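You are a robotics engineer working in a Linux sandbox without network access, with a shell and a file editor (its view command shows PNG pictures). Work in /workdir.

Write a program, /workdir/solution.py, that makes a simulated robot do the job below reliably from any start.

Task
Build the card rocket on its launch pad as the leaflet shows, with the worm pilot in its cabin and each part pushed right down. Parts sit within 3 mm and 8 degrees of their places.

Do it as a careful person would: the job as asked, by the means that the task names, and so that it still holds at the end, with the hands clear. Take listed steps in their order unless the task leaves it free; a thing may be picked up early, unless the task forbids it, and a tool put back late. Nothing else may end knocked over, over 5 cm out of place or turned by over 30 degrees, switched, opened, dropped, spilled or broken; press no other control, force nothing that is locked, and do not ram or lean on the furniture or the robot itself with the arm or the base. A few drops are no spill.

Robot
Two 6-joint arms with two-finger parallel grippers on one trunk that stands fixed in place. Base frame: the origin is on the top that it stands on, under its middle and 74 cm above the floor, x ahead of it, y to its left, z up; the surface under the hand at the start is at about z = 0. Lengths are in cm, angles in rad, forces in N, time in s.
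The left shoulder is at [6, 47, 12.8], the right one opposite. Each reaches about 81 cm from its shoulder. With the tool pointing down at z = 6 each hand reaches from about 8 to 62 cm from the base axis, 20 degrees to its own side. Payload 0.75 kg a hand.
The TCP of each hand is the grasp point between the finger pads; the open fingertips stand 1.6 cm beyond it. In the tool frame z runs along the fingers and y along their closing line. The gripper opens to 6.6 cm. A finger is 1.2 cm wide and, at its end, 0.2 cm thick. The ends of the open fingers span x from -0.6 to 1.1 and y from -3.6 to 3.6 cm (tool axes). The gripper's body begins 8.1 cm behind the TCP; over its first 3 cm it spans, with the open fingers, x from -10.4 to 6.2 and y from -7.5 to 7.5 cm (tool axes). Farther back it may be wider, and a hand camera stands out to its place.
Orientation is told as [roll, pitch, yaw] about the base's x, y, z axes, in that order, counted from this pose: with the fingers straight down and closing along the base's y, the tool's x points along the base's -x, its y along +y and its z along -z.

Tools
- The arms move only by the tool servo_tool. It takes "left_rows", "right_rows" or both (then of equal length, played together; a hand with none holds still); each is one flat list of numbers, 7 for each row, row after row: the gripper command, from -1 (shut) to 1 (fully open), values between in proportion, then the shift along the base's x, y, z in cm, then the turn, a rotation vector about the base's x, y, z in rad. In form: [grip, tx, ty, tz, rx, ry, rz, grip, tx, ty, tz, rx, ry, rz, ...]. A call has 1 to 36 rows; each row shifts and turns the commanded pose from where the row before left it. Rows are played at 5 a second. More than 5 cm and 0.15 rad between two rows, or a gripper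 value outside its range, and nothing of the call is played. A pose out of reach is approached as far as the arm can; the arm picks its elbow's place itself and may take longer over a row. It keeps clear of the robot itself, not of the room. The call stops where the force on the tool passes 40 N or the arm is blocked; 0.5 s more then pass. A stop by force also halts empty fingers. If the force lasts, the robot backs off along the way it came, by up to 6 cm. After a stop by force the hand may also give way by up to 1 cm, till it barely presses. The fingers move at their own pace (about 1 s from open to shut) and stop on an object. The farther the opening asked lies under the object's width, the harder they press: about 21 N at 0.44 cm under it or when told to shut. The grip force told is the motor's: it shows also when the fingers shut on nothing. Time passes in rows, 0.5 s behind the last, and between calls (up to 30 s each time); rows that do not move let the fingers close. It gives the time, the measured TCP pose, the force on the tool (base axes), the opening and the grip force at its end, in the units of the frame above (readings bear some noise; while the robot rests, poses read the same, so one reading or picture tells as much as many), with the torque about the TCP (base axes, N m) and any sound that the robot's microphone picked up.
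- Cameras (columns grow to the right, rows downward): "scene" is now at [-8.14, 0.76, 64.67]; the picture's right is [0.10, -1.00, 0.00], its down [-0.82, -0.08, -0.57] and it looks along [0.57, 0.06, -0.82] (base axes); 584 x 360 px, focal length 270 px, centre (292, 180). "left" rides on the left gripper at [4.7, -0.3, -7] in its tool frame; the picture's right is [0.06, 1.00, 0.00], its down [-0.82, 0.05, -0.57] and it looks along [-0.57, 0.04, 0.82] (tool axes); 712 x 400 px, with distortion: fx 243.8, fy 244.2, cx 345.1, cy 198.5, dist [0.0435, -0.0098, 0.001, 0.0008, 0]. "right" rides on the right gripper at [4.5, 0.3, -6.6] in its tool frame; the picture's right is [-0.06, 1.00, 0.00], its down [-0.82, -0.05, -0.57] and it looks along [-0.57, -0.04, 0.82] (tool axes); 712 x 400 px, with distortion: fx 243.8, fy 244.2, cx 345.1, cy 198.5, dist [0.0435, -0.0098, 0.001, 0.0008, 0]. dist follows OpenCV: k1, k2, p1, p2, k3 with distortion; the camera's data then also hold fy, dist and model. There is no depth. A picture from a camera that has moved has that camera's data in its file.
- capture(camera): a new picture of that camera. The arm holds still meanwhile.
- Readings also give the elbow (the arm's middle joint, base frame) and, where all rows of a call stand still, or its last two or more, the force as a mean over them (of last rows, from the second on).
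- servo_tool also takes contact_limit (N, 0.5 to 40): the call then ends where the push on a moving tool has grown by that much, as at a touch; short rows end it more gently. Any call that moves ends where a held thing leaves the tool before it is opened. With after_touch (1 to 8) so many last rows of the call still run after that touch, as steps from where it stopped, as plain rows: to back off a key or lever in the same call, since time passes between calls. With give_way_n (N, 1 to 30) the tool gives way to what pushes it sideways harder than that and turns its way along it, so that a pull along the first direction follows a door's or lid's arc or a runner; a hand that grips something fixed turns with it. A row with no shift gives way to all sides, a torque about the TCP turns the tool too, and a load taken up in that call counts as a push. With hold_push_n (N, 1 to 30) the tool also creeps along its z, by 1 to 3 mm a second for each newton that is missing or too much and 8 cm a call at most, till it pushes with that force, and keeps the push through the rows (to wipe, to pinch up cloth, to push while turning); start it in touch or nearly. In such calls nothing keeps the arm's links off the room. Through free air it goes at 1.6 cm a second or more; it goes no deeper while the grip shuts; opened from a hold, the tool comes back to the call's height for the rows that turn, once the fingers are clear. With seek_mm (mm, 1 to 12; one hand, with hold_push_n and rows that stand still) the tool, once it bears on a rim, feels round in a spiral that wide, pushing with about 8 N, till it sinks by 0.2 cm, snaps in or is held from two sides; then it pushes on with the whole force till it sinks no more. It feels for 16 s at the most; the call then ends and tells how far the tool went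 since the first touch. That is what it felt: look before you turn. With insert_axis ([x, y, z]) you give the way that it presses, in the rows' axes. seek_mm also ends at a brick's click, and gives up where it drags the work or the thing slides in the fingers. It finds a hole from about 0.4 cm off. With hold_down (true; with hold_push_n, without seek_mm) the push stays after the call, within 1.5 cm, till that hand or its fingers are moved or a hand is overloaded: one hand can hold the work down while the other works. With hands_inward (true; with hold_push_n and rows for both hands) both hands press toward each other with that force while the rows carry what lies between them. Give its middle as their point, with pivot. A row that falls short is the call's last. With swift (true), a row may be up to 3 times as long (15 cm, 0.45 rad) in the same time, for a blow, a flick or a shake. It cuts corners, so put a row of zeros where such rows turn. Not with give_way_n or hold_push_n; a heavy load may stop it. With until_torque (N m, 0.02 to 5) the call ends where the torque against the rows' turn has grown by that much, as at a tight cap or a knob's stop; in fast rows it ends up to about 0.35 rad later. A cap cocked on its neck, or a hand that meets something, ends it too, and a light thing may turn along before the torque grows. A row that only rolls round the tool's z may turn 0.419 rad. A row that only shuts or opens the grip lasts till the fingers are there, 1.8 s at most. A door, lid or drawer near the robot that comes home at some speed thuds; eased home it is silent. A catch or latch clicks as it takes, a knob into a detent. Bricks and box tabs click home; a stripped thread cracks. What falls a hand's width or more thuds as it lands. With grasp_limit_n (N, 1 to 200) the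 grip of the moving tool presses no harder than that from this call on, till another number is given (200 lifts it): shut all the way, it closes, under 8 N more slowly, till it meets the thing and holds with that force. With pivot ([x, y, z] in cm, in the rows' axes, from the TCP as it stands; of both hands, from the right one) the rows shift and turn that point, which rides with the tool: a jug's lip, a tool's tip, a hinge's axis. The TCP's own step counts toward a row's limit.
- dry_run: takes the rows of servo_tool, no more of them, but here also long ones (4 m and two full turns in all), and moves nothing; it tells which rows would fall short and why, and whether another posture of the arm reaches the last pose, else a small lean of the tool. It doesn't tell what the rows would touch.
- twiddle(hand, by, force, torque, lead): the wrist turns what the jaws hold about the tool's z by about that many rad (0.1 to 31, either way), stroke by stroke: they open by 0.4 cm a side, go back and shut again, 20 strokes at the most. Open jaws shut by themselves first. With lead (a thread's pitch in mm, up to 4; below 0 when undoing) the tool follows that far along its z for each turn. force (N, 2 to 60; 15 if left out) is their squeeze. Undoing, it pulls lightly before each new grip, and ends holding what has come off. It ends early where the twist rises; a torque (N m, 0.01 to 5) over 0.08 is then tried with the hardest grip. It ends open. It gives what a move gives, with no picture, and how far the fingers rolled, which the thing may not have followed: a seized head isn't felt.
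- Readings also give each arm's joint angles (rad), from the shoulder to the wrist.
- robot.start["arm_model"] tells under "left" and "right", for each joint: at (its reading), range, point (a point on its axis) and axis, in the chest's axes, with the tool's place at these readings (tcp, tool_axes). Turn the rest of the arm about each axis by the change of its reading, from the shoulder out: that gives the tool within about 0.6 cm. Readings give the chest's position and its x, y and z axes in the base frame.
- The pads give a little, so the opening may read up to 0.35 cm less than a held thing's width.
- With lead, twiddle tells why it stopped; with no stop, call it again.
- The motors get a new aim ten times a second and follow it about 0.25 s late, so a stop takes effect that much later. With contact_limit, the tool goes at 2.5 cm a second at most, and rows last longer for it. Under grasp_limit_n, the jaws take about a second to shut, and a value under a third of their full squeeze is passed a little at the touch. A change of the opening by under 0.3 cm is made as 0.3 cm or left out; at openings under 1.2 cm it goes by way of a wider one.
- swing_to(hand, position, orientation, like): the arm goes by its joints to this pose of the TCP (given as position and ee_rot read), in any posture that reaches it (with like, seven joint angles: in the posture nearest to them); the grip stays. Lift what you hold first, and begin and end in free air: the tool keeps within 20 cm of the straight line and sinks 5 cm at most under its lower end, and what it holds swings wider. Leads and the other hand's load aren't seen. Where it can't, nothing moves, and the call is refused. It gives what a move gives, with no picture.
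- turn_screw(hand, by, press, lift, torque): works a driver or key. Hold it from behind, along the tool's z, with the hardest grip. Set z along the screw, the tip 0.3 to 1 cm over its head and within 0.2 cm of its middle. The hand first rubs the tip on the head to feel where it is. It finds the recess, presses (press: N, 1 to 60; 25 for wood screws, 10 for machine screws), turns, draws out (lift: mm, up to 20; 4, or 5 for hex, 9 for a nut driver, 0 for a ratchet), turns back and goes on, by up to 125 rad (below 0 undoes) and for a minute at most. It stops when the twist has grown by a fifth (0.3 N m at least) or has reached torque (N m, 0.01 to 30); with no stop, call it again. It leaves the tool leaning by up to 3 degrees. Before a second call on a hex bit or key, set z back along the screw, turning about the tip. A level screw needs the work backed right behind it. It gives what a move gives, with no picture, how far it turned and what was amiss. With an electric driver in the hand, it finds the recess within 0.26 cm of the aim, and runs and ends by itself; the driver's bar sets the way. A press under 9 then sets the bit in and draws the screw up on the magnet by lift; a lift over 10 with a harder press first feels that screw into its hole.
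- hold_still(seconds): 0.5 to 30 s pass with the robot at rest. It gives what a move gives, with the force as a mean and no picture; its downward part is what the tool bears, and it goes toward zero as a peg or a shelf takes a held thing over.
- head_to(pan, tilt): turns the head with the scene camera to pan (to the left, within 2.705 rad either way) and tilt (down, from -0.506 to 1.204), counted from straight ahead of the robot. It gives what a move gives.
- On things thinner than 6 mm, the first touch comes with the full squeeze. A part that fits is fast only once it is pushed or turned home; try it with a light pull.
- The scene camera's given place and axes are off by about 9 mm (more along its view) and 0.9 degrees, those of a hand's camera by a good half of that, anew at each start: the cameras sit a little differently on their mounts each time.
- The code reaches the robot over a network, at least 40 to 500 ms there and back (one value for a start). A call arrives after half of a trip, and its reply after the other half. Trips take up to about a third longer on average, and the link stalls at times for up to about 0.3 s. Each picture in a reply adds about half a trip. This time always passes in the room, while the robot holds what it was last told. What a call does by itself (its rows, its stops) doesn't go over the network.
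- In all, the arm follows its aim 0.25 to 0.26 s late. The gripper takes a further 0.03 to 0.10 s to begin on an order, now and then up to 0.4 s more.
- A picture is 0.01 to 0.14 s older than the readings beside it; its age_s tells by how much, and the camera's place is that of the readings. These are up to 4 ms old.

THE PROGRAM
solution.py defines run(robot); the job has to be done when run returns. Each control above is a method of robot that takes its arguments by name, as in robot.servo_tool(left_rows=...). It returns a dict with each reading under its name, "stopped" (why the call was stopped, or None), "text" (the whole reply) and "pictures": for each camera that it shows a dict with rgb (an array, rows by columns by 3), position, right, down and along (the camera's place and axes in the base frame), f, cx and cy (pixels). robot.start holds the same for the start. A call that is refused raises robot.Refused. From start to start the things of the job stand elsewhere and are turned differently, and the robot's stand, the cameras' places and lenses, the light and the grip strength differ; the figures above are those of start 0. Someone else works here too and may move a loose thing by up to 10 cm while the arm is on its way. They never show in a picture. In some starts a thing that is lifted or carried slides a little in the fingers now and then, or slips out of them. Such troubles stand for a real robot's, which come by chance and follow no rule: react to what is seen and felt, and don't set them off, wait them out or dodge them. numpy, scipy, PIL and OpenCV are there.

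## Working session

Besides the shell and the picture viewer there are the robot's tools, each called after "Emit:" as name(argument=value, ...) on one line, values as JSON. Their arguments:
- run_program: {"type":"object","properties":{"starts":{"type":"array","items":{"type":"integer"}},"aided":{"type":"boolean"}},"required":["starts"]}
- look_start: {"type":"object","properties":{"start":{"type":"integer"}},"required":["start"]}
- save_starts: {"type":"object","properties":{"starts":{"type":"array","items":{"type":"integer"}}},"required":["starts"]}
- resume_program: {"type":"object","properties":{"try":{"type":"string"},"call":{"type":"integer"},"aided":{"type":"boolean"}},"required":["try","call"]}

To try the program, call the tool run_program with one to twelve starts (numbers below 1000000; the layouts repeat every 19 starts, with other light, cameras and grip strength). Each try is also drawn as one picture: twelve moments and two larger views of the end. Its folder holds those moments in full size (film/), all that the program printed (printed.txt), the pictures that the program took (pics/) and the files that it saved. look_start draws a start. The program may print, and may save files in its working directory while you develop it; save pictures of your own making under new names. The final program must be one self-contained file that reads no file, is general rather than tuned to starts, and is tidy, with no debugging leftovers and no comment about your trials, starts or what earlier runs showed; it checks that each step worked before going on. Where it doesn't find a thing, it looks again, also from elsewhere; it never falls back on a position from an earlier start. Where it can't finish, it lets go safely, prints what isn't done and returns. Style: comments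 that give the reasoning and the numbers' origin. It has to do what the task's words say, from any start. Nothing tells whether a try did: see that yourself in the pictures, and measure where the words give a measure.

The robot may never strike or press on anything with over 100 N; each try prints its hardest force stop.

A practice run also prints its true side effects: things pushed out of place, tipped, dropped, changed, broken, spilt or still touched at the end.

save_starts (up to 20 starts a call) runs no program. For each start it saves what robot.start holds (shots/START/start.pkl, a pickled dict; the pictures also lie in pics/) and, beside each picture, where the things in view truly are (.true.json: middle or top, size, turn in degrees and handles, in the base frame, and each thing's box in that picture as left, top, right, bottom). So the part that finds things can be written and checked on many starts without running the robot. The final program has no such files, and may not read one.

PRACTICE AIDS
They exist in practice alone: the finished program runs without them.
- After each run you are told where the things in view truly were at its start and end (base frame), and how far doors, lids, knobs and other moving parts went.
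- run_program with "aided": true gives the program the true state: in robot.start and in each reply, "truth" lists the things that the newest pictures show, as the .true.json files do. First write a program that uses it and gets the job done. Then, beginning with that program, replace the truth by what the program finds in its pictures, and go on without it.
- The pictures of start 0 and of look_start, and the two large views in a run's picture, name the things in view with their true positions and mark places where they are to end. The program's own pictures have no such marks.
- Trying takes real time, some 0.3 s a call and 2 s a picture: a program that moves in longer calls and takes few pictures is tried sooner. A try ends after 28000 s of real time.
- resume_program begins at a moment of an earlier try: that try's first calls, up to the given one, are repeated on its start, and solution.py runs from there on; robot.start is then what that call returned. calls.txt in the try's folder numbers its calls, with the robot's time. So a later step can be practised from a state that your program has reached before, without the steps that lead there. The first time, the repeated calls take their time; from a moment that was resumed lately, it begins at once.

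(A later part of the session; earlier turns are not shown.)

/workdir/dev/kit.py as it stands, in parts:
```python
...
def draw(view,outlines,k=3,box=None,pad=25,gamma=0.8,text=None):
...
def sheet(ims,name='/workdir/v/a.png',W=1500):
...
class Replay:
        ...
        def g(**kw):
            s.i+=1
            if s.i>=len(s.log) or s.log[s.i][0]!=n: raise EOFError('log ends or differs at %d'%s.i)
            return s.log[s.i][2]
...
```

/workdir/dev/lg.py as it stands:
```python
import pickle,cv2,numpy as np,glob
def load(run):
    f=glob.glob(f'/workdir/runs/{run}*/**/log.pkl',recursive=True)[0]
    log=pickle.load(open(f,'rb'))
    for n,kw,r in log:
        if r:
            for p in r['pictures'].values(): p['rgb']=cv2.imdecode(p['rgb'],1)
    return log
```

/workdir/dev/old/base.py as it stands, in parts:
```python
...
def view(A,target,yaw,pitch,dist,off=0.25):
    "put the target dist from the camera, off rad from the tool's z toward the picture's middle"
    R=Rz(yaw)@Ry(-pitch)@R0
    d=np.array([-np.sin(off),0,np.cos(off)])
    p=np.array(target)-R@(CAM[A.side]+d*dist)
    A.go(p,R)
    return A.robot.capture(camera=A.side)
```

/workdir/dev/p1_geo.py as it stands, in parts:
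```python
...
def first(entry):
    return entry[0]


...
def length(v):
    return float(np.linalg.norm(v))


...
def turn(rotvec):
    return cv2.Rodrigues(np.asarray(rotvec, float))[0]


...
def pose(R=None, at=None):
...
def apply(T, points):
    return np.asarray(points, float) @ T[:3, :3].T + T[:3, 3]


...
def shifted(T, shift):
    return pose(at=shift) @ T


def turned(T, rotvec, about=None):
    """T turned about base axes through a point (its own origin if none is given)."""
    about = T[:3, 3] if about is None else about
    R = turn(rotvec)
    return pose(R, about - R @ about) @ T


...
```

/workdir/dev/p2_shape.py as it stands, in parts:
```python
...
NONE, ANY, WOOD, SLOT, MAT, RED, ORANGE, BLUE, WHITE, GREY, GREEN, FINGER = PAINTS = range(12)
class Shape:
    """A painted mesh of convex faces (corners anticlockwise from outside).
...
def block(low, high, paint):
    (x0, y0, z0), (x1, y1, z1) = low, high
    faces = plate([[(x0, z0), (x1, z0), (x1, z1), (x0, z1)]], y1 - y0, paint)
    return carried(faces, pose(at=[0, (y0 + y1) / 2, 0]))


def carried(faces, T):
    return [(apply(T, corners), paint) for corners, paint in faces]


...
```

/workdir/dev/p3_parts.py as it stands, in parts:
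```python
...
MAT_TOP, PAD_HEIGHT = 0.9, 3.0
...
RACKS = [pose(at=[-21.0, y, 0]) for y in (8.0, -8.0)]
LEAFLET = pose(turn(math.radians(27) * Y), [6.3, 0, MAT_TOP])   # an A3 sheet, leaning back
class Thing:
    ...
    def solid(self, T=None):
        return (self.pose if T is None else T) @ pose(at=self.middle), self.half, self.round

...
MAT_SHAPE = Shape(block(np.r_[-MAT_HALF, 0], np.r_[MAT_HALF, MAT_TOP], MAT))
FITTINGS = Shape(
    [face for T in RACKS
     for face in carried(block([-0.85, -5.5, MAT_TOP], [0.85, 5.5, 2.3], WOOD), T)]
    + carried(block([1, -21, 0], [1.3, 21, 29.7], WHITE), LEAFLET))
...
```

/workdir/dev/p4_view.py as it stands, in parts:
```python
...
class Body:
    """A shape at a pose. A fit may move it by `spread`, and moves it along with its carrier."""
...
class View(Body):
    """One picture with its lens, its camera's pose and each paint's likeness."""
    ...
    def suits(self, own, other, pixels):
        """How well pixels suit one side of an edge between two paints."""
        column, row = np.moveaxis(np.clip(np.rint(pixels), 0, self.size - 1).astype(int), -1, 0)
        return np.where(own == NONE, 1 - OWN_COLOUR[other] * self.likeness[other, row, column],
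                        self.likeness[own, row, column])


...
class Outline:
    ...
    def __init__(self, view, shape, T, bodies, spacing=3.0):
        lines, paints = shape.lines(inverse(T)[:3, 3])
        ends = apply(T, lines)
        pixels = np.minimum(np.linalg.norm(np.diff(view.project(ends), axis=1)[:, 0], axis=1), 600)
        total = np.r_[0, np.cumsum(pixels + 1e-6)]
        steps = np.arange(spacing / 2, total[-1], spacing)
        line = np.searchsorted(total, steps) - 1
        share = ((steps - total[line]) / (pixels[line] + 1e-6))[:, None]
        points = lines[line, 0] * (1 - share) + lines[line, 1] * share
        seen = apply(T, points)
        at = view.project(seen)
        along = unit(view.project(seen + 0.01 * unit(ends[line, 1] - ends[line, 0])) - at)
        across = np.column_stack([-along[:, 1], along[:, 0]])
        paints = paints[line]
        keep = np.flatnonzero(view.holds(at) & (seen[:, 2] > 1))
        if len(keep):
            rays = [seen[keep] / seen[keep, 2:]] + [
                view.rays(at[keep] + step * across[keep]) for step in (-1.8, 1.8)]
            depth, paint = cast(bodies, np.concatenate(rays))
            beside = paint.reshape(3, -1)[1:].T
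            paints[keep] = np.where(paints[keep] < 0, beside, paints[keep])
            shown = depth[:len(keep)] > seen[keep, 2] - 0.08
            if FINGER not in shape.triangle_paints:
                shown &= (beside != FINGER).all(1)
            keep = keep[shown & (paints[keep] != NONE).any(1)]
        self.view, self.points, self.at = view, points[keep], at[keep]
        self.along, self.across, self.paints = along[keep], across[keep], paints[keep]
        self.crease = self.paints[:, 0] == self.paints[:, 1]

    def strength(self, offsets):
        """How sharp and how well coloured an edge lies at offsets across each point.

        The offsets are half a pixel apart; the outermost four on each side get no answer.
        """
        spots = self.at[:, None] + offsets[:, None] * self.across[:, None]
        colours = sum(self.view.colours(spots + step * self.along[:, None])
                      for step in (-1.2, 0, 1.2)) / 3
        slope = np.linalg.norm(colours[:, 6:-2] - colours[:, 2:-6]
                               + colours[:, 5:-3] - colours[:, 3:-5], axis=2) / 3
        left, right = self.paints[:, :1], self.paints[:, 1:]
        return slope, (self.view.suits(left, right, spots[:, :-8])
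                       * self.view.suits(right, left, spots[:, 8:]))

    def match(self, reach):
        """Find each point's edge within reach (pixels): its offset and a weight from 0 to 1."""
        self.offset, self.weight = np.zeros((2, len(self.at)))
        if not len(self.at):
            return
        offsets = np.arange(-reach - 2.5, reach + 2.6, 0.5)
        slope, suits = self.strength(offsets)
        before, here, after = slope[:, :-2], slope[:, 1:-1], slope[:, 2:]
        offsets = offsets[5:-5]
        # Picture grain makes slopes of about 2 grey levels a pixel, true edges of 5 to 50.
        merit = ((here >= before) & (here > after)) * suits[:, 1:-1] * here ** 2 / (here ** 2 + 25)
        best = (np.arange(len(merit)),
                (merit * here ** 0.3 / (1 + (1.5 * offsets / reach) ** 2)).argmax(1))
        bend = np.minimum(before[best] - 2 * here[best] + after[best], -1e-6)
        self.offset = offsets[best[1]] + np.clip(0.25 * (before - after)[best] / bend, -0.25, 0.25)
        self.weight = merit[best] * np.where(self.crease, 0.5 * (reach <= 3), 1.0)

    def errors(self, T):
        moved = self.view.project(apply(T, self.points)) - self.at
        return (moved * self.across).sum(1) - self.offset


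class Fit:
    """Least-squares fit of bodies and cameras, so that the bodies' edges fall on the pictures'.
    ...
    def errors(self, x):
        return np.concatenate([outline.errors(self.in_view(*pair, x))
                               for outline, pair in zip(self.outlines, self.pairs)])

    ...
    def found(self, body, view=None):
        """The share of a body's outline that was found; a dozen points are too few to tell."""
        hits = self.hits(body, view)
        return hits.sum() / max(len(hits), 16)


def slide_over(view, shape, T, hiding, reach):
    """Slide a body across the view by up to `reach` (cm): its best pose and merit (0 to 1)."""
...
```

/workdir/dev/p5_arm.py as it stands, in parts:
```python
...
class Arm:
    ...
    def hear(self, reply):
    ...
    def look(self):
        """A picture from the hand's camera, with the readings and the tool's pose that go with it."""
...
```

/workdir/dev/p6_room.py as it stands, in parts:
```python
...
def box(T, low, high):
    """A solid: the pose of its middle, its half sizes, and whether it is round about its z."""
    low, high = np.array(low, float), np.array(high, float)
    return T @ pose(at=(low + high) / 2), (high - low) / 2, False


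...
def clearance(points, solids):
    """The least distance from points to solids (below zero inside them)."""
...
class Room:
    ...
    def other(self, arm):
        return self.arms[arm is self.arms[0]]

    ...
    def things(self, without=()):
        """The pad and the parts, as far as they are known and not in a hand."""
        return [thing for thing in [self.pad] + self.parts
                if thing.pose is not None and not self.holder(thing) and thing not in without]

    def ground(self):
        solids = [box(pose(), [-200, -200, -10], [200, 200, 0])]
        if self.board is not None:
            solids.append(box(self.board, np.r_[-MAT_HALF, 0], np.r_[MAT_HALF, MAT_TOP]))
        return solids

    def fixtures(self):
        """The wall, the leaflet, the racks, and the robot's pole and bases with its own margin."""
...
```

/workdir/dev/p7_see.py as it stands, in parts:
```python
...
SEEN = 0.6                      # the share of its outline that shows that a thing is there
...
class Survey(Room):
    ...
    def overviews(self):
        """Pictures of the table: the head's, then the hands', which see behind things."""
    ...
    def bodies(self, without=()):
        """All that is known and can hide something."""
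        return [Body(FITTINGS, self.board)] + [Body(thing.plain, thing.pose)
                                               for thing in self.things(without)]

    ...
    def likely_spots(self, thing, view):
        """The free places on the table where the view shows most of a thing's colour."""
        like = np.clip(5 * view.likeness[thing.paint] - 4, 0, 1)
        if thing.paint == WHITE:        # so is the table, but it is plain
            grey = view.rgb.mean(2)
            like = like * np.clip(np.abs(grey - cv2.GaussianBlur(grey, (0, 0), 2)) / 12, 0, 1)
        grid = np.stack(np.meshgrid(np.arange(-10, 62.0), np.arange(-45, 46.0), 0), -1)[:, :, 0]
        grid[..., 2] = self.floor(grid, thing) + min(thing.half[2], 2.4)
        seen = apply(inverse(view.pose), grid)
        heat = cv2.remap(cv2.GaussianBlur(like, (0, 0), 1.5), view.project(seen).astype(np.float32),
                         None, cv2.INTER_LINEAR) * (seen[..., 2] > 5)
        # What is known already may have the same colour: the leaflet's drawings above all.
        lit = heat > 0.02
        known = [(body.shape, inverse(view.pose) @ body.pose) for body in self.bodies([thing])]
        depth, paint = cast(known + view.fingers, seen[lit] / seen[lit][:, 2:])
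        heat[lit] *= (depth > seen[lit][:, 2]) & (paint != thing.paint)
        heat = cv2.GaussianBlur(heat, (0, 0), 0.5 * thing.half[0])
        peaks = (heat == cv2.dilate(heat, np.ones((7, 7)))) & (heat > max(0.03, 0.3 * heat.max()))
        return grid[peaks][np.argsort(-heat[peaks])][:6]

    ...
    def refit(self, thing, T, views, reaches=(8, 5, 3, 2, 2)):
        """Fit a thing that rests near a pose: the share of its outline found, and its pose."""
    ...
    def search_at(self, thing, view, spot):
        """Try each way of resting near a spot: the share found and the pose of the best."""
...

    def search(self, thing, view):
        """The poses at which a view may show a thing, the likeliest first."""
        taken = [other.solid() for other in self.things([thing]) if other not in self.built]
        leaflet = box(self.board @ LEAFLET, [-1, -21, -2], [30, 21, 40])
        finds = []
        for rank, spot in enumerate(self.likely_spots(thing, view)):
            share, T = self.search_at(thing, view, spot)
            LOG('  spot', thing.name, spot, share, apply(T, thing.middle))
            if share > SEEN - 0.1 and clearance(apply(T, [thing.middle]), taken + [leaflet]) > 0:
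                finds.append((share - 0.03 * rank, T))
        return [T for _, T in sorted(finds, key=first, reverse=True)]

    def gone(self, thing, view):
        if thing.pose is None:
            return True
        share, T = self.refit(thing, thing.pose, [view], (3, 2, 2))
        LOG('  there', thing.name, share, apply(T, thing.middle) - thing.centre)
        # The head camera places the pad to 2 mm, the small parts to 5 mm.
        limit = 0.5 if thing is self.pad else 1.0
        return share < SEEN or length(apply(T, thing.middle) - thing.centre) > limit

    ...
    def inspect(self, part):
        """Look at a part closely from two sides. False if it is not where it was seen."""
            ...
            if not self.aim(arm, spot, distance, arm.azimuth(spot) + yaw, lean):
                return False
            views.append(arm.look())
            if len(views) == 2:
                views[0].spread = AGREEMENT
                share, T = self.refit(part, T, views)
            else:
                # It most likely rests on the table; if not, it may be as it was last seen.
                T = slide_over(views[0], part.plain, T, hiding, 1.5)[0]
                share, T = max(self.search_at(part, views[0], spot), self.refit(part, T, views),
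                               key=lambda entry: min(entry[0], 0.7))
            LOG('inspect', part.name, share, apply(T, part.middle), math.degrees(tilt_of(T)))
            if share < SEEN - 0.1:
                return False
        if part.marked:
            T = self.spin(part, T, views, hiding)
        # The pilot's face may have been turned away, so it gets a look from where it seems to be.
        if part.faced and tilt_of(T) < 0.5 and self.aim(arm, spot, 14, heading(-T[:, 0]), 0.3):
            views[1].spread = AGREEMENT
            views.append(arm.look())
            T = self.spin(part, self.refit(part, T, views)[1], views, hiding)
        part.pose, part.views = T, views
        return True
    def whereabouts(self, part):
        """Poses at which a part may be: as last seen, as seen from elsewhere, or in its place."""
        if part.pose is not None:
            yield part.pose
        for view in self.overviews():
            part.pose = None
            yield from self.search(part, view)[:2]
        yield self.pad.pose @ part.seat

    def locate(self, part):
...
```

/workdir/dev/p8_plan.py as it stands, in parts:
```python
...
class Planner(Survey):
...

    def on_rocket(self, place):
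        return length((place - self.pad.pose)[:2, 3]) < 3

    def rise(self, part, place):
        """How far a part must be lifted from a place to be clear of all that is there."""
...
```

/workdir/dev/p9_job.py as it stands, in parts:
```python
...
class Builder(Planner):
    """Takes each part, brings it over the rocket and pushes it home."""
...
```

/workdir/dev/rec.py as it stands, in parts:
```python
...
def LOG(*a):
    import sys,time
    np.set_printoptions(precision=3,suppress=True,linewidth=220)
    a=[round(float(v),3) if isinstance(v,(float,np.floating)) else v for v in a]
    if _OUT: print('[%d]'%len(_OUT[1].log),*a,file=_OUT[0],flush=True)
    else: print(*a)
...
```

```bash
cd /workdir/dev; cat > vset.py <<'EOF'
"vset.py: /tmp/v_RUN.pkl = calibration + inspect views + head views with the truth, for offline tests of the finding"
from kit import *
import re,os
def nums(t): return np.array([float(x) for x in re.findall(r'-?\d+\.?\d*(?:e-?\d+)?',t)])
def make(run):
    out=open(f'/workdir/runs/{run}/out.txt').read().split('\n')
    if not any('] head' in l for l in out) or not os.path.exists(f'/workdir/runs/{run}/log.pkl'): return
    log=pickle.load(open(f'/workdir/runs/{run}/log.pkl','rb')); D=dict(start=log[0][2],cases=[],heads=[])
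    for s in('left','right'): D[s]=nums([l for l in out if f'] {s} [' in l][-1].split(s)[1])
    D['head']=nums([l for l in out if '] head' in l][-1].split('head')[1])[2:]
    def upto(c):
        T={}
        for n,kw,r in log[:c]:
            for t in r.get('truth',[]):
                if t['name']!='fin card': T[t['name']]=t
            cards=[t for t in r.get('truth',[]) if t['name']=='fin card']
            if len(cards)==2: T['cards']=cards
        return T
    def pic(c):
        k=max(i for i in range(c) if log[i][2]['pictures']); j=max(i for i in range(k+1) if 'left_position' in log[i][2])
        return log[k][2]['pictures'],{kk:v for kk,v in log[j][2].items() if kk not in('pictures','truth','text')}
    for l in out:
        m=re.match(r'\[(\d+)\] inspect ([a-z ]+) ([\d.]+) (.*)',l)
        if m: c=int(m[1]); D['cases'].append((c,m[2],float(m[3]),nums(m[4]),*pic(c),upto(c)))
    for c in sorted({int(re.match(r'\[(\d+)',l)[1]) for l in out if 'there launch pad' in l})[1::2]: D['heads'].append((c,*pic(c),upto(c)))
    pickle.dump(D,open(f'/tmp/v_{run}.pkl','wb'))
class Stub:
    class Refused(Exception): pass
    def __init__(s,st): s.start=st
    def capture(s,camera): return dict(pictures=s.pics)
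def dec(P): return {k:dict(v,rgb=cv2.imdecode(v['rgb'],1)) for k,v in P.items()}
def restore(run):
    D=pickle.load(open(f'/tmp/v_{run}.pkl','rb')); S=Builder(Stub(dict(D['start'],pictures=dec(D['start']['pictures']))))
    for a in S.arms: a.offsets,a.mount_error=np.radians(D[a.side][:6]),D[a.side][6:]
    S.D=D; return S
def scene(S,pics,reads,T):
    "sets the world from the truth; returns the view"
    b=T['rocket project board']; S.board=pose(turn(math.radians(b['yaw']+90)*Z),np.r_[b['centre'][:2],0])
    t=T['launch pad']; pad=pose(turn(math.radians(t['yaw'])*Z),np.r_[t['centre'][:2],.9]); S.pad.pose=turned(pad,math.pi*(pad[0,1]>0)*Z); S.built=[]
    for k,p in enumerate(S.parts):
        if k<2:
            on=sum(abs(c['centre'][2]-5.4)<.2 for c in T['cards'])>k; p.pose=S.pad.pose@p.seat if on else S.board@RACKS[k]@pose(turn(math.pi/2*Z),[0,0,1.2])
        elif p.name in T: p.pose=pose(at=T[p.name]['centre']-p.middle); on=S.on_rocket(p.pose)
        else: p.pose=None; on=False
        if on: S.built.append(p)
    S.robot.pics=dec(pics); cam=list(pics)[0]
    for a in S.arms: a.hear(reads)
    if cam!='scene': return S.arms[cam=='right'].look()
    v=View(S.robot.pics['scene']); g=S.D['head']; v.pose=pose(turn(g[3:])@v.pose[:3,:3],v.pose[:3,3]+g[:3]); return v
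def runs(): return sorted(os.path.basename(f)[2:-4] for f in glob.glob('/tmp/v_0*.pkl'))
if __name__=='__main__':
    for d in sys.argv[1:]: make(os.path.basename(d))
EOF
time python3 vset.py ../runs/02[2-6]_* ../runs/028_start{6,11}; ls /tmp/v_0* | wc -l; du -ch /tmp/v_0* | tail -1
cat > t72.py <<'EOF'
from vset import *
ims=[]
for run,calls in [('023_start53',[327,363,365]),('024_start1003',[323,325]),('023_start51',[375,377]),('026_start32',[369]),('025_start1013',[374,376,395]),('028_start6',[264,266])]:
    S=restore(run)
    for c,name,share,est,pics,reads,T in S.D['cases']:
        if c not in calls: continue
        v=scene(S,pics,reads,T); p=[q for q in S.parts if q.name==name][0]
        hid=S.bodies([p]); sh,P=S.search_at(p,v,est[:3]); b=Body(p.plain,P); f=Fit([v],[b],hid,reaches=(2,),spacing=2.)
        ims.append(draw(v,f.outlines,k=2.4,text=f'{run[9:]} {c} {share} {sh:.2f}',pad=14))
sheet(ims)
EOF
python3 t72.py
```

```text
37
367M	total
real	0m6.028s
user	0m2.900s
sys	0m1.909s
```

View /workdir/v/a.png

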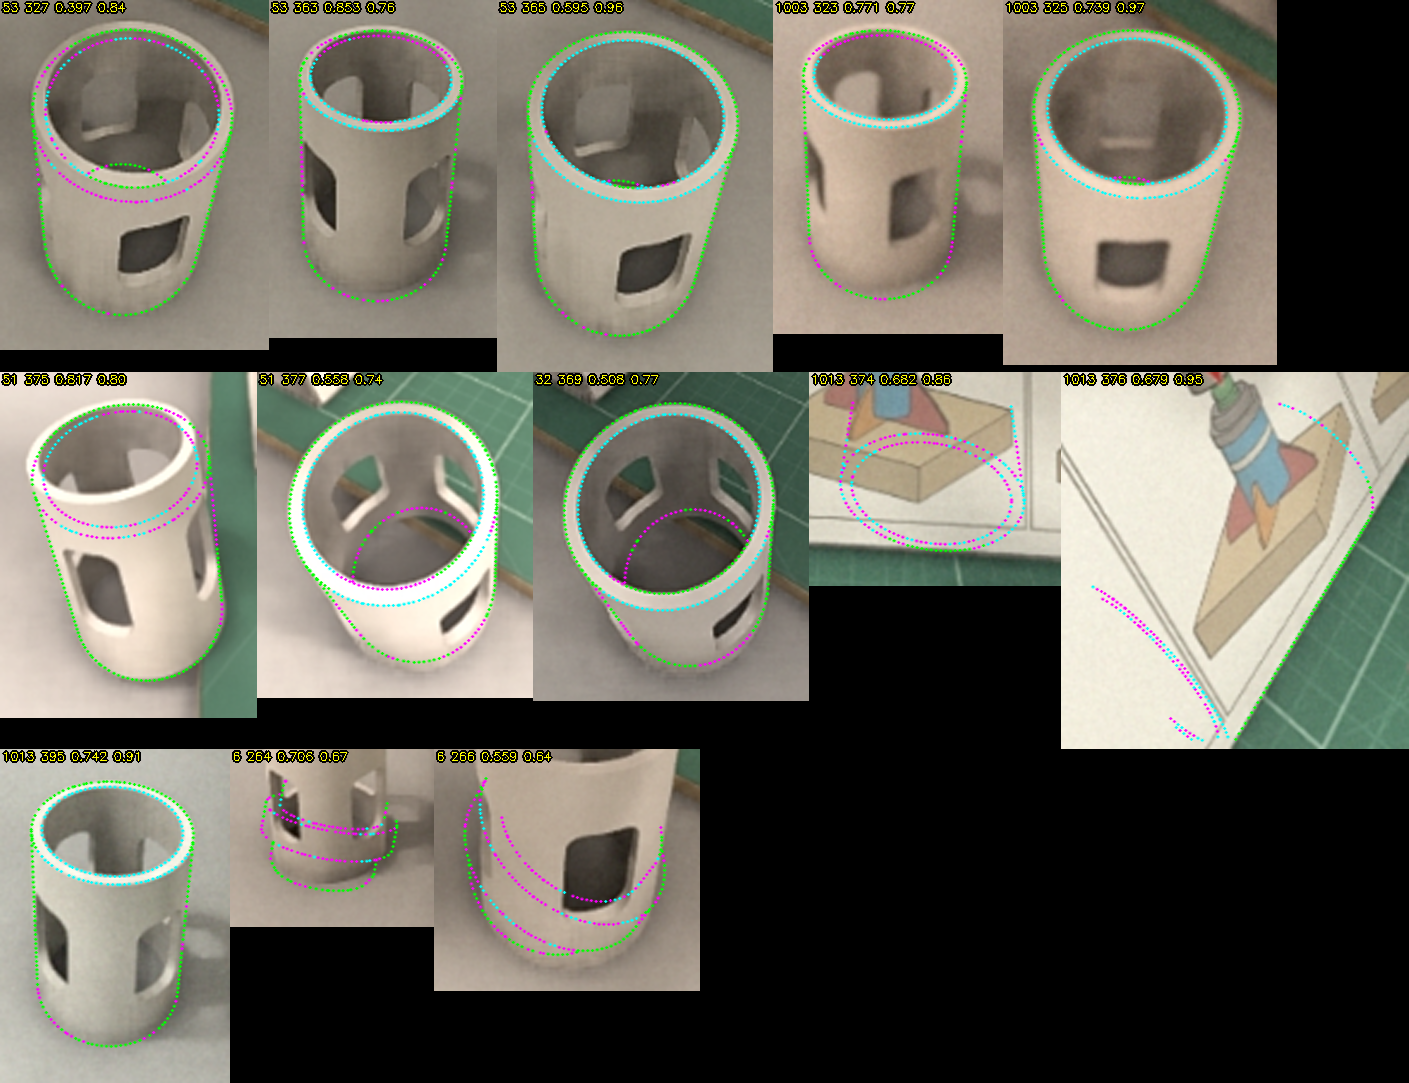

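```bash
cd /workdir/dev; cat > t73.py <<'EOF'
"two-view inspect on saved pictures: shares and errors. args: part-name shard nshards"
from vset import *
import kit
name,sh,ns=sys.argv[1],int(sys.argv[2]),int(sys.argv[3]); g=np.random.default_rng(1)
for run in runs()[sh::ns]:
    S=restore(run); C=[c for c in S.D['cases'] if name in c[1]]; k=0
    while k<len(C):
        pair=C[k:k+2] if k+1<len(C) and C[k+1][0]-C[k][0]<=3 and C[k][2]>=.5 else C[k:k+1]; k+=len(pair)
        V=[scene(S,*c[4:]) for c in pair]; p=[q for q in S.parts if q.name==pair[0][1]][0]; T=pair[0][6]
        true=np.array(T[p.name]['centre']) if p.name in T else p.centre; real=length(true-pair[0][3][:3])<2
        if p in S.built: S.built=S.built[:S.built.index(p)]
        R=p.pose[:3,:3] if not p.round else np.eye(3); p.pose=pose(R,(true+g.normal(0,.3,3) if real else pair[0][3][:3])-R@p.middle)
        out=[]; kit.LOG=lambda *a: out.append(a) if a[0]=='inspect' else None
        it=iter(V); left=[len(V)]
        def aim(*a,**k): left[0]-=1; return left[0]>=0
        S.aim=aim; S.park=lambda a:None; S.spin=lambda p,T,*a:T
        for a in S.arms: a.look=lambda:next(it); a.set_opening=lambda *a:None
        ok=S.inspect(p)
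        for a in S.arms: del a.look
        print(run,pair[0][0],'REAL' if real else 'false',ok,*['%.2f'%o[2] for o in out],*(((out[-1][3]-true).round(2),round(out[-1][4]-T.get(p.name,{'tilt':0})['tilt'],1)) if real and out else ()),flush=True)
EOF
cat > t73.sh <<'EOF'
python3 t73.py "$1" 0 2 > /tmp/i0.txt & python3 t73.py "$1" 1 2 > /tmp/i1.txt; wait; cat /tmp/i0.txt /tmp/i1.txt | sort > /tmp/$2.txt
python3 - /tmp/$2.txt <<'PY'
import sys,re,numpy as np
L=open(sys.argv[1]).read().splitlines(); R=[];F=[];E=[]
for l in L:
    w=l.split('[')[0].split(); s=[float(x) for x in w[4:]]
    if w[2]=='REAL':
        R.append((min(s),w[0][4:]+':'+w[1]))
        if len(s)==2: E.append([float(x) for x in re.findall(r'-?\d+\.?\d*',l.split('[')[1])])
    else: F.append((min(s),len(s),w[3],w[0][4:]+':'+w[1]))
print('real',len(R),sorted(R)[:6],'median',np.median([r[0] for r in R])); print('false',len(F),sorted(F)[::-1][:7]); E=np.array(E); print('err rms',np.sqrt((E**2).mean(0)).round(2),'max',abs(E).max(0))
PY
EOF
time bash t73.sh "cabin tube" base
```

```text
real 39 [(0.14, 'start53:318'), (0.27, 'start1003:316'), (0.47, 'start32:367'), (0.57, 'start51:375'), (0.74, 'start1003:323'), (0.79, 'start53:363')] median 0.94
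false 88 [(0.82, 1, 'False', 'start11:419'), (0.64, 1, 'False', 'start52:307'), (0.6, 1, 'False', 'start11:442'), (0.58, 1, 'False', 'start11:603'), (0.58, 1, 'False', 'start11:568'), (0.56, 1, 'False', 'start11:706'), (0.54, 1, 'False', 'start11:730')]
err rms [0.34 0.28 0.07 0.35] max [0.84 0.77 0.16 1.5 ]
real	1m59.574s
user	3m45.931s
sys	0m1.304s
```

```bash
cd /workdir/dev; cp p4_view.py old/p4_before_cabin.py; python3 - <<'EOF'
s=open('p4_view.py').read()
s=s.replace("""        self.crease = self.paints[:, 0] == self.paints[:, 1]
""","""        # Edges within one paint are mostly faint; but the white cabin's rim is its clearest line.
        self.crease = (self.paints[:, 0] == self.paints[:, 1]) & (self.paints[:, 0] != WHITE)
""")
open('p4_view.py','w').write(s)
EOF
bash t73.sh "cabin tube" A; python3 - <<'EOF'
s=open('p4_view.py').read()
a=s.index("        colours = sum(self.view.colours(spots + step"); b=s.index("    def match(")
s=s[:a]+'''        lanes = [self.view.colours(spots + step * self.along[:, None]) for step in (-1.2, 0, 1.2)]
        colours, change = sum(lanes) / 3, (lanes[2] - lanes[0]) / 2.4
        slope = np.linalg.norm(colours[:, 6:-2] - colours[:, 2:-6]
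                               + colours[:, 5:-3] - colours[:, 3:-5], axis=2) / 3
        # An edge that crosses this one at over 30 degrees is another's.
        askew = np.linalg.norm(change[:, 3:-5] + change[:, 5:-3], axis=2) / (2 * slope + 1e-6)
        left, right = self.paints[:, :1], self.paints[:, 1:]
        return slope, (self.view.suits(left, right, spots[:, :-8])
                       * self.view.suits(right, left, spots[:, 8:]) / (1 + (askew / 0.58) ** 4))

'''+s[b:]
open('p4_view.py','w').write(s)
EOF
bash t73.sh "cabin tube" B
```

```text
real 39 [(0.14, 'start53:318'), (0.28, 'start1003:316'), (0.84, 'start1005:409'), (0.87, 'start1010:335'), (0.88, 'start1009:395'), (0.89, 'start1002:311')] median 0.92
false 88 [(0.71, 2, 'True', 'start1013:374'), (0.71, 1, 'False', 'start11:730'), (0.64, 1, 'False', 'start52:307'), (0.59, 2, 'True', 'start11:550'), (0.59, 1, 'False', 'start53:354'), (0.59, 1, 'False', 'start11:685'), (0.58, 1, 'False', 'start11:603')]
err rms [0.34 0.27 0.07 0.27] max [0.83 0.77 0.16 0.5 ]
real 39 [(0.07, 'start53:318'), (0.15, 'start1003:316'), (0.84, 'start1005:409'), (0.86, 'start1010:335'), (0.88, 'start1009:395'), (0.89, 'start1002:311')] median 0.92
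false 88 [(0.64, 1, 'False', 'start11:730'), (0.63, 2, 'True', 'start1013:374'), (0.57, 1, 'False', 'start11:442'), (0.56, 1, 'False', 'start53:354'), (0.56, 1, 'False', 'start52:307'), (0.53, 1, 'False', 'start11:650'), (0.51, 1, 'False', 'start11:577')]
err rms [0.34 0.28 0.08 0.27] max [0.77 0.77 0.22 0.5 ]
```

```bash
cd /workdir/dev; for p in "card" "worm" "deck" "cone" "slit"; do echo == $p; bash t73.sh "$p" B_$p; done; cat mset.py | head -30; ls /tmp/m_*.pkl | wc -l
```

```text
== card
real 74 [(0.42, 'start23:39'), (0.43, 'start42:39'), (0.44, 'start1014:88'), (0.48, 'start23:91'), (0.49, 'start1005:80'), (0.5, 'start1010:91')] median 0.82
false 0 []
err rms [0.31 0.21 0.1  0.43] max [0.67 0.44 0.22 0.8 ]
== worm
real 49 [(0.65, 'start1009:329'), (0.65, 'start27:338'), (0.68, 'start32:320'), (0.68, 'start49:268'), (0.68, 'start50:304'), (0.7, 'start1012:278')] median 0.76
false 0 []
err rms [0.36 0.26 0.08 0.87] max [0.73 0.59 0.21 1.5 ]
== deck
real 43 [(0.78, 'start1014:215'), (0.8, 'start45:213'), (0.81, 'start1009:241'), (0.81, 'start40:199'), (0.81, 'start49:216'), (0.83, 'start1000:223')] median 0.87
false 5 [(0.58, 2, 'True', 'start6:264'), (0.5, 1, 'False', 'start6:250'), (0.49, 1, 'False', 'start6:301'), (0.47, 1, 'False', 'start6:243'), (0.39, 1, 'False', 'start6:258')]
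err rms [0.37 0.32 0.09 0.49] max [0.79 0.76 0.2  0.9 ]
== cone
real 56 [(0.0, 'start1005:401'), (0.78, 'start1003:451'), (0.85, 'start1012:408'), (0.92, 'start40:391'), (0.94, 'start1006:396'), (0.94, 'start1008:420')] median 0.98
false 0 []
err rms [0.36 0.26 0.14 0.55] max [0.7  0.68 0.32 1.3 ]
== slit
real 45 [(0.0, 'start1013:185'), (0.0, 'start1014:149'), (0.01, 'start1002:153'), (0.82, 'start1007:153'), (0.84, 'start1012:151'), (0.86, 'start1011:204')] median 0.93
false 0 []
err rms [0.35 0.25 0.08 0.2 ] max [0.75 0.67 0.26 0.4 ]
"the saved measure calls: rebuild the views and call measure again with the present code"
from kit import *
import kit
def mview(d):
    v=View.__new__(View); Body.__init__(v,None,d['pose'],d['spread'])
    for k in ('focal','centre','dist','size','white','tool'): setattr(v,k,d[k])
    v.rgb=cv2.imdecode(d['png'],1).astype(np.float32); v.fingers=list(zip(FINGERS,d['fingers']))
    v.likeness=paint_likeness(cv2.GaussianBlur(v.rgb,(0,0),0.7)/v.white); return v
def cases(part=None):
    for f in sorted(glob.glob('/tmp/m_*.pkl')):
        for c in pickle.load(open(f,'rb')):
            if part is None or c['part']==part: c['run']=f[7:-4]; yield c
def true_of(c,name):
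    ts=[t for t in c['truth'] if t['name']==name]; return ts[0] if ts else None
10
```

```bash
cd /workdir/dev; sort -k6 -n /tmp/B_card.txt | awk '{print ($5<$6?$5:$6), $0}' | sort -n | head -12 | cut -c1-110; cat > t74.py <<'EOF'
from vset import *
ims=[]
for run,calls in [('026_start23',[39,41,91,93]),('022_start42',[39,41]),('025_start1014',[88,90]),('025_start1005',[80,82])]:
    S=restore(run)
    for c,name,share,est,pics,reads,T in S.D['cases']:
        if c not in calls: continue
        v=scene(S,pics,reads,T); p=[q for q in S.parts if q.name==name][0]
        hid=S.bodies([p]); sh,P=S.refit(p,shifted(p.pose,est[:3]-p.centre),[v]); b=Body(p.plain,P); f=Fit([v],[b],hid,reaches=(2,),spacing=2.)
        ims.append(draw(v,f.outlines,k=2.2,text=f'{run[9:]} {c} {share} {sh:.2f}',pad=14))
sheet(ims)
EOF
python3 t74.py
```

```text
0.42 026_start23 39 REAL False 0.92 0.42 [-0.36  0.06  0.1 ] 0.2
0.43 022_start42 39 REAL False 0.96 0.43 [-0.37  0.11  0.08] 0.1
0.44 025_start1014 88 REAL False 0.82 0.44 [-0.36 -0.15  0.1 ] 0.2
0.48 026_start23 91 REAL False 0.83 0.48 [-0.53  0.1   0.09] 0.5
0.49 026_start1005 80 REAL False 0.81 0.49 [-0.31  0.41  0.01] 0.7
0.50 024_start1010 91 REAL True 0.86 0.50 [-0.56 -0.1   0.05] 0.1
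0.51 025_start1011 87 REAL True 0.91 0.51 [-0.51  0.14  0.  ] 0.2
0.52 025_start1005 105 REAL True 0.77 0.52 [-0.3   0.34  0.02] 0.5
0.53 022_start42 89 REAL True 0.84 0.53 [-0.51  0.16  0.05] 0.3
0.53 023_start47 88 REAL True 0.88 0.53 [-0.28 -0.11  0.14] 0.2
0.55 025_start1014 39 REAL True 0.92 0.55 [-0.31  0.09  0.12] 0.4
0.55 026_start29 39 REAL True 0.92 0.55 [-0.18  0.38  0.07] 0.8
```

View /workdir/v/a.png

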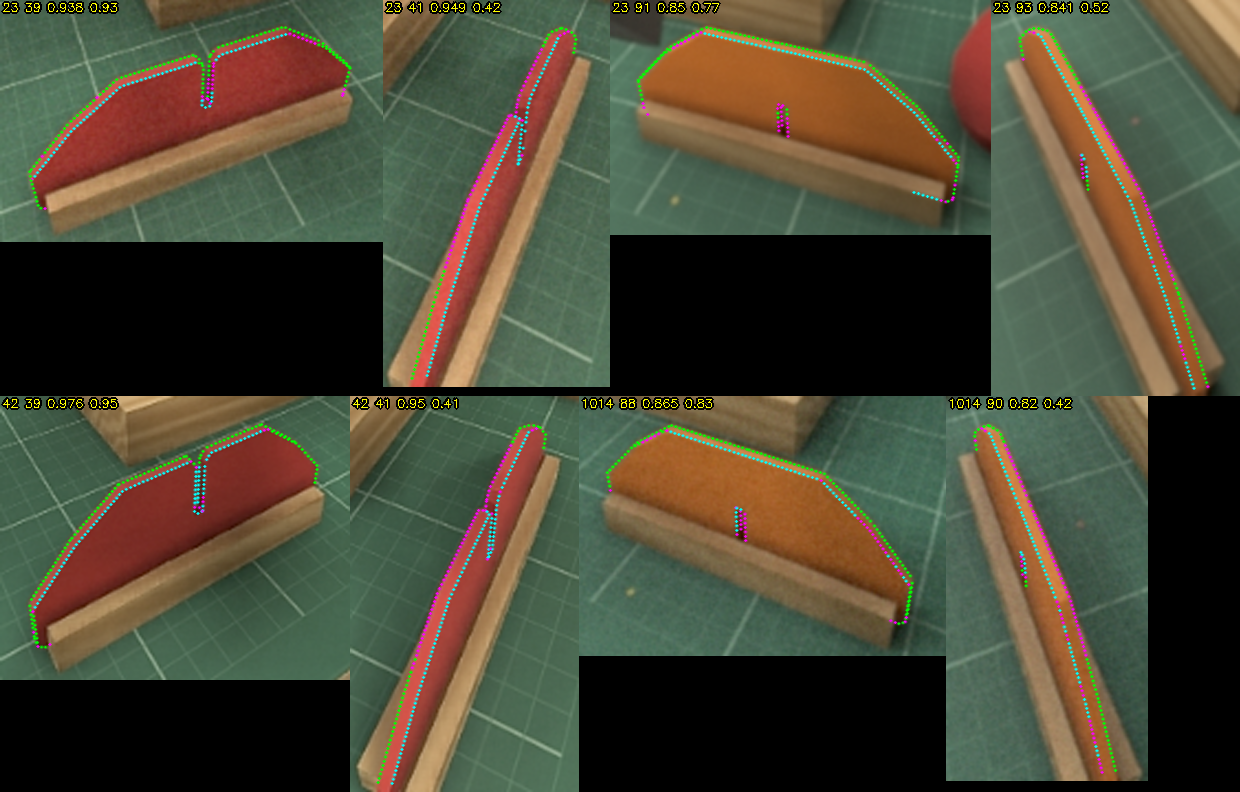

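```bash
cd /workdir/dev; python3 - <<'EOF'
s=open('p3_parts.py').read()
s=s.replace("""FITTINGS = Shape(
    [face for T in RACKS
     for face in carried(block([-0.85, -5.5, MAT_TOP], [0.85, 5.5, 2.3], WOOD), T)]""","""# The racks are placed too roughly to count on their colour behind an edge.
FITTINGS = Shape(
    [face for T in RACKS
     for face in carried(block([-0.85, -5.5, MAT_TOP], [0.85, 5.5, 2.3], ANY), T)]""")
open('p3_parts.py','w').write(s)
EOF
bash t73.sh card C_card; cat > t75.py <<'EOF'
"head camera: does search put the true place first? args: shard nshards"
from vset import *
import kit; kit.LOG=lambda *a:None
sh,ns=int(sys.argv[1]),int(sys.argv[2]); names=sys.argv[3:]
for run in runs()[sh::ns]:
    S=restore(run)
    for c,pics,reads,T in S.D['heads'][:3:2]:
        v=scene(S,pics,reads,T); row=[]
        for p in S.parts[len(S.built):]:
            if p.pose is None or not any(n in p.name for n in names): continue
            true=p.centre; keep=p.pose; p.pose=None; out=[]
            kit.LOG=lambda *a: out.append(a)
            F=S.search(p,v); d=[length((apply(P,p.middle)-true)[:2]) for P in F]; rank=next((k for k,x in enumerate(d) if x<1.5),-1)
            good=[o[3] for o in out if length((o[4]-true)[:2])<1.5]; bad=[o[3] for o in out if any(np.allclose(o[4],apply(P,p.middle)) for P,x in zip(F,d) if x>=1.5)]
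            print(run[4:],c,p.name.replace(' ','_'),rank,'%.2f %.2f'%(max(good+[0]),max(bad+[0])),flush=True); p.pose=keep
EOF
cat > t75.sh <<'EOF'
o=$1; shift; python3 t75.py 0 2 "$@" > /tmp/i0.txt & python3 t75.py 1 2 "$@" > /tmp/i1.txt; wait; cat /tmp/i0.txt /tmp/i1.txt | sort > /tmp/$o.txt
python3 - /tmp/$o.txt <<'PY'
import sys,collections,numpy as np
D=collections.defaultdict(list)
for l in open(sys.argv[1]): w=l.split(); D[w[2]].append(w)
for k,W in D.items(): print(k,len(W),'not first:',[(w[0],w[1],w[3],w[4],w[5]) for w in W if w[3]!='0'],'true',np.sort([float(w[4]) for w in W])[:6],'false',np.sort([float(w[5]) for w in W])[::-1][:6])
PY
EOF
time bash t75.sh H0 "cabin"
```

```text
real 74 [(0.65, 'start49:39'), (0.68, 'start1002:86'), (0.69, 'start52:39'), (0.71, 'start1013:118'), (0.72, 'start1013:74'), (0.72, 'start1014:39')] median 0.9
false 0 []
err rms [0.31 0.2  0.1  0.44] max [0.66 0.44 0.22 0.9 ]
cabin_deck 48 not first: [('start49', '36', '1', '0.80', '0.81')] true [0.7  0.76 0.77 0.77 0.78 0.78] false [0.81 0.77 0.72 0.7  0.67 0.66]
cabin_tube 74 not first: [('start1002', '272', '1', '0.86', '1.00'), ('start1002', '36', '1', '0.86', '1.00'), ('start1011', '36', '1', '0.89', '0.97')] true [0.79 0.82 0.82 0.84 0.84 0.85] false [1.   1.   0.97 0.95 0.94 0.88]
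real	2m9.726s
user	4m11.273s
sys	0m2.979s
```

```bash
cd /workdir/dev; python3 - <<'EOF'
s=open('p7_see.py').read()
s=s.replace("np.arange(-10, 62.0)","np.arange(-3, 62.0)")
a=s.index("    def search(self, thing, view):"); b=s.index("    def gone(self")
s=s[:a]+'''    def could_be(self, thing, T):
        """Whether a pose is free for a thing: not inside another, nor in or behind the leaflet."""
        taken = [other.solid() for other in self.things([thing]) if other not in self.built]
        leaflet = box(self.board @ LEAFLET, [-1, -21, -2], [30, 21, 40])
        return clearance(apply(T, [thing.middle]), taken + self.fixtures() + [leaflet]) > 0

    def search(self, thing, view):
        """The poses at which a view may show a thing, the likeliest first."""
        finds = []
        for rank, spot in enumerate(self.likely_spots(thing, view)):
            share, T = self.search_at(thing, view, spot)
            LOG('  spot', thing.name, spot, share, apply(T, thing.middle))
            if share > SEEN - 0.1 and self.could_be(thing, T):
                finds.append((share - 0.03 * rank, T))
        return [T for _, T in sorted(finds, key=first, reverse=True)]

'''+s[b:]
s=s.replace('''                T = slide_over(views[0], part.plain, T, hiding, 1.5)[0]
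                share, T = max(self.search_at(part, views[0], spot), self.refit(part, T, views),
                               key=lambda entry: min(entry[0], 0.7))
''','''                tries = [] if self.on_rocket(T) else [self.search_at(part, views[0], spot)]
                T = slide_over(views[0], part.plain, T, hiding, 1.5)[0]
                share, T = max(tries + [self.refit(part, T, views)],
                               key=lambda entry: min(entry[0], 0.75))
''')
s=s.replace('''            if share < SEEN - 0.1:
                return False
''','''            # Many things in the room are white or grey, so those parts must match better.
            if share < (0.65 if part.paint in (WHITE, GREY) else 0.5) or not self.could_be(part, T):
                return False
''')
s=s.replace('''        """Poses at which a part may be: as last seen, as seen from elsewhere, or in its place."""
        if part.pose is not None:
            yield part.pose
        for view in self.overviews():
            part.pose = None
            yield from self.search(part, view)[:2]
        yield self.pad.pose @ part.seat
''','''        """Poses at which a part may be: as last seen, fallen into place, as seen from elsewhere."""
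        if part.pose is not None:
            yield part.pose
        if part.tried:
            yield self.pad.pose @ part.seat
        for view in self.overviews():
            part.pose = None
            yield from self.search(part, view)[:2]
''')
open('p7_see.py','w').write(s)
s=open('p8_plan.py').read()
f='''    def on_rocket(self, place):
        return length((place - self.pad.pose)[:2, 3]) < 3

'''
s=s.replace(f,''); open('p8_plan.py','w').write(s)
s=open('p6_room.py').read()
s=s.replace("    def ground(self):",f+"    def ground(self):"); open('p6_room.py','w').write(s)
EOF
cat > t76.py <<'EOF'
from vset import *
import kit
ims=[]
for run,c0,name in [('025_start1002',36,'cabin tube'),('025_start1011',36,'cabin tube'),('023_start49',36,'cabin deck'),('025_start1013',71,'cabin tube'),('023_start52',36,'cabin tube')]:
    S=restore(run); c,pics,reads,T=min(S.D['heads'],key=lambda h:abs(h[0]-c0))
    v=scene(S,pics,reads,T); p=[q for q in S.parts if q.name==name][0]; print(run,p.centre); p.pose=None
    for P in S.search(p,v)[:3]:
        b=Body(p.plain,P); f=Fit([v],[b],S.bodies([p]),reaches=(2,),spacing=2.); ims.append(draw(v,f.outlines,k=5,pad=10,text='%s %.2f'%(run[9:],f.found(b))))
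sheet(ims)
EOF
python3 t76.py
```

```text
025_start1002 [31.2 20.2  4.1]
  spot cabin tube [31.  21.   3.3] 0.849 [31.462 20.417  4.334]
  spot cabin tube [36.  23.   3.3] 0.861 [31.763 20.576  3.925]
  spot cabin tube [61.  28.   2.4] 1.0 [66.084 25.184  2.719]
  spot cabin tube [43.  23.   3.3] 0.593 [44.842 20.195  3.399]
  spot cabin tube [51.  25.   2.4] 0.688 [49.245 21.177  4.604]
  spot cabin tube [61.  40.   2.4] 0.524 [56.119 38.837  3.58 ]
025_start1011 [35.6 10.1  4.1]
  spot cabin tube [37.  10.   3.3] 0.887 [34.674  9.973  4.945]
  spot cabin tube [ 56.  -32.    2.4] 0.97 [ 59.755 -29.576   2.946]
  spot cabin tube [0.  4.  2.4] 0.519 [0.401 6.351 2.056]
  spot cabin tube [15.  45.   2.4] 0.48 [12.731 43.033  2.338]
  spot cabin tube [ 45.  -45.    2.4] 0.338 [ 46.293 -47.692   3.666]
  spot cabin tube [12.   4.   2.4] 0.523 [10.517  6.667  2.891]
023_start49 [ 46.4 -21.5   2.7]
  spot cabin deck [-3.   -1.    1.75] 0.543 [-1.343  1.818  2.642]
  spot cabin deck [ 47.   -23.     1.75] 0.796 [ 46.96  -22.494   1.702]
025_start1013 [37.3 25.5  3.2]
  spot cabin tube [40.  28.   2.4] 0.938 [37.044 26.055  3.267]
  spot cabin tube [58.  22.   2.4] 0.6 [54.958 18.787  4.064]
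  spot cabin tube [46.  20.   3.3] 0.86 [43.949 16.067  3.021]
  spot cabin tube [52.  21.   2.4] 0.966 [48.544 16.817  3.524]
  spot cabin tube [15.  45.   2.4] 0.451 [13.213 42.485  2.548]
  spot cabin tube [42.  43.   2.4] 0.481 [45.289 48.012  3.137]
023_start52 [31.2 20.2  4.1]
  spot cabin tube [32.  22.   3.3] 0.845 [31.447 20.236  4.883]
  spot cabin tube [36.  23.   3.3] 0.904 [31.839 20.448  4.095]
  spot cabin tube [1.  4.  2.4] 0.632 [0.843 1.831 2.564]
  spot cabin tube [ 61.  -25.    2.4] 0.75 [ 57.092 -20.183   4.043]
  spot cabin tube [61.  28.   2.4] 0.562 [62.361 24.895  2.395]
  spot cabin tube [16.  44.   2.4] 0.448 [13.233 43.182  2.029]
```

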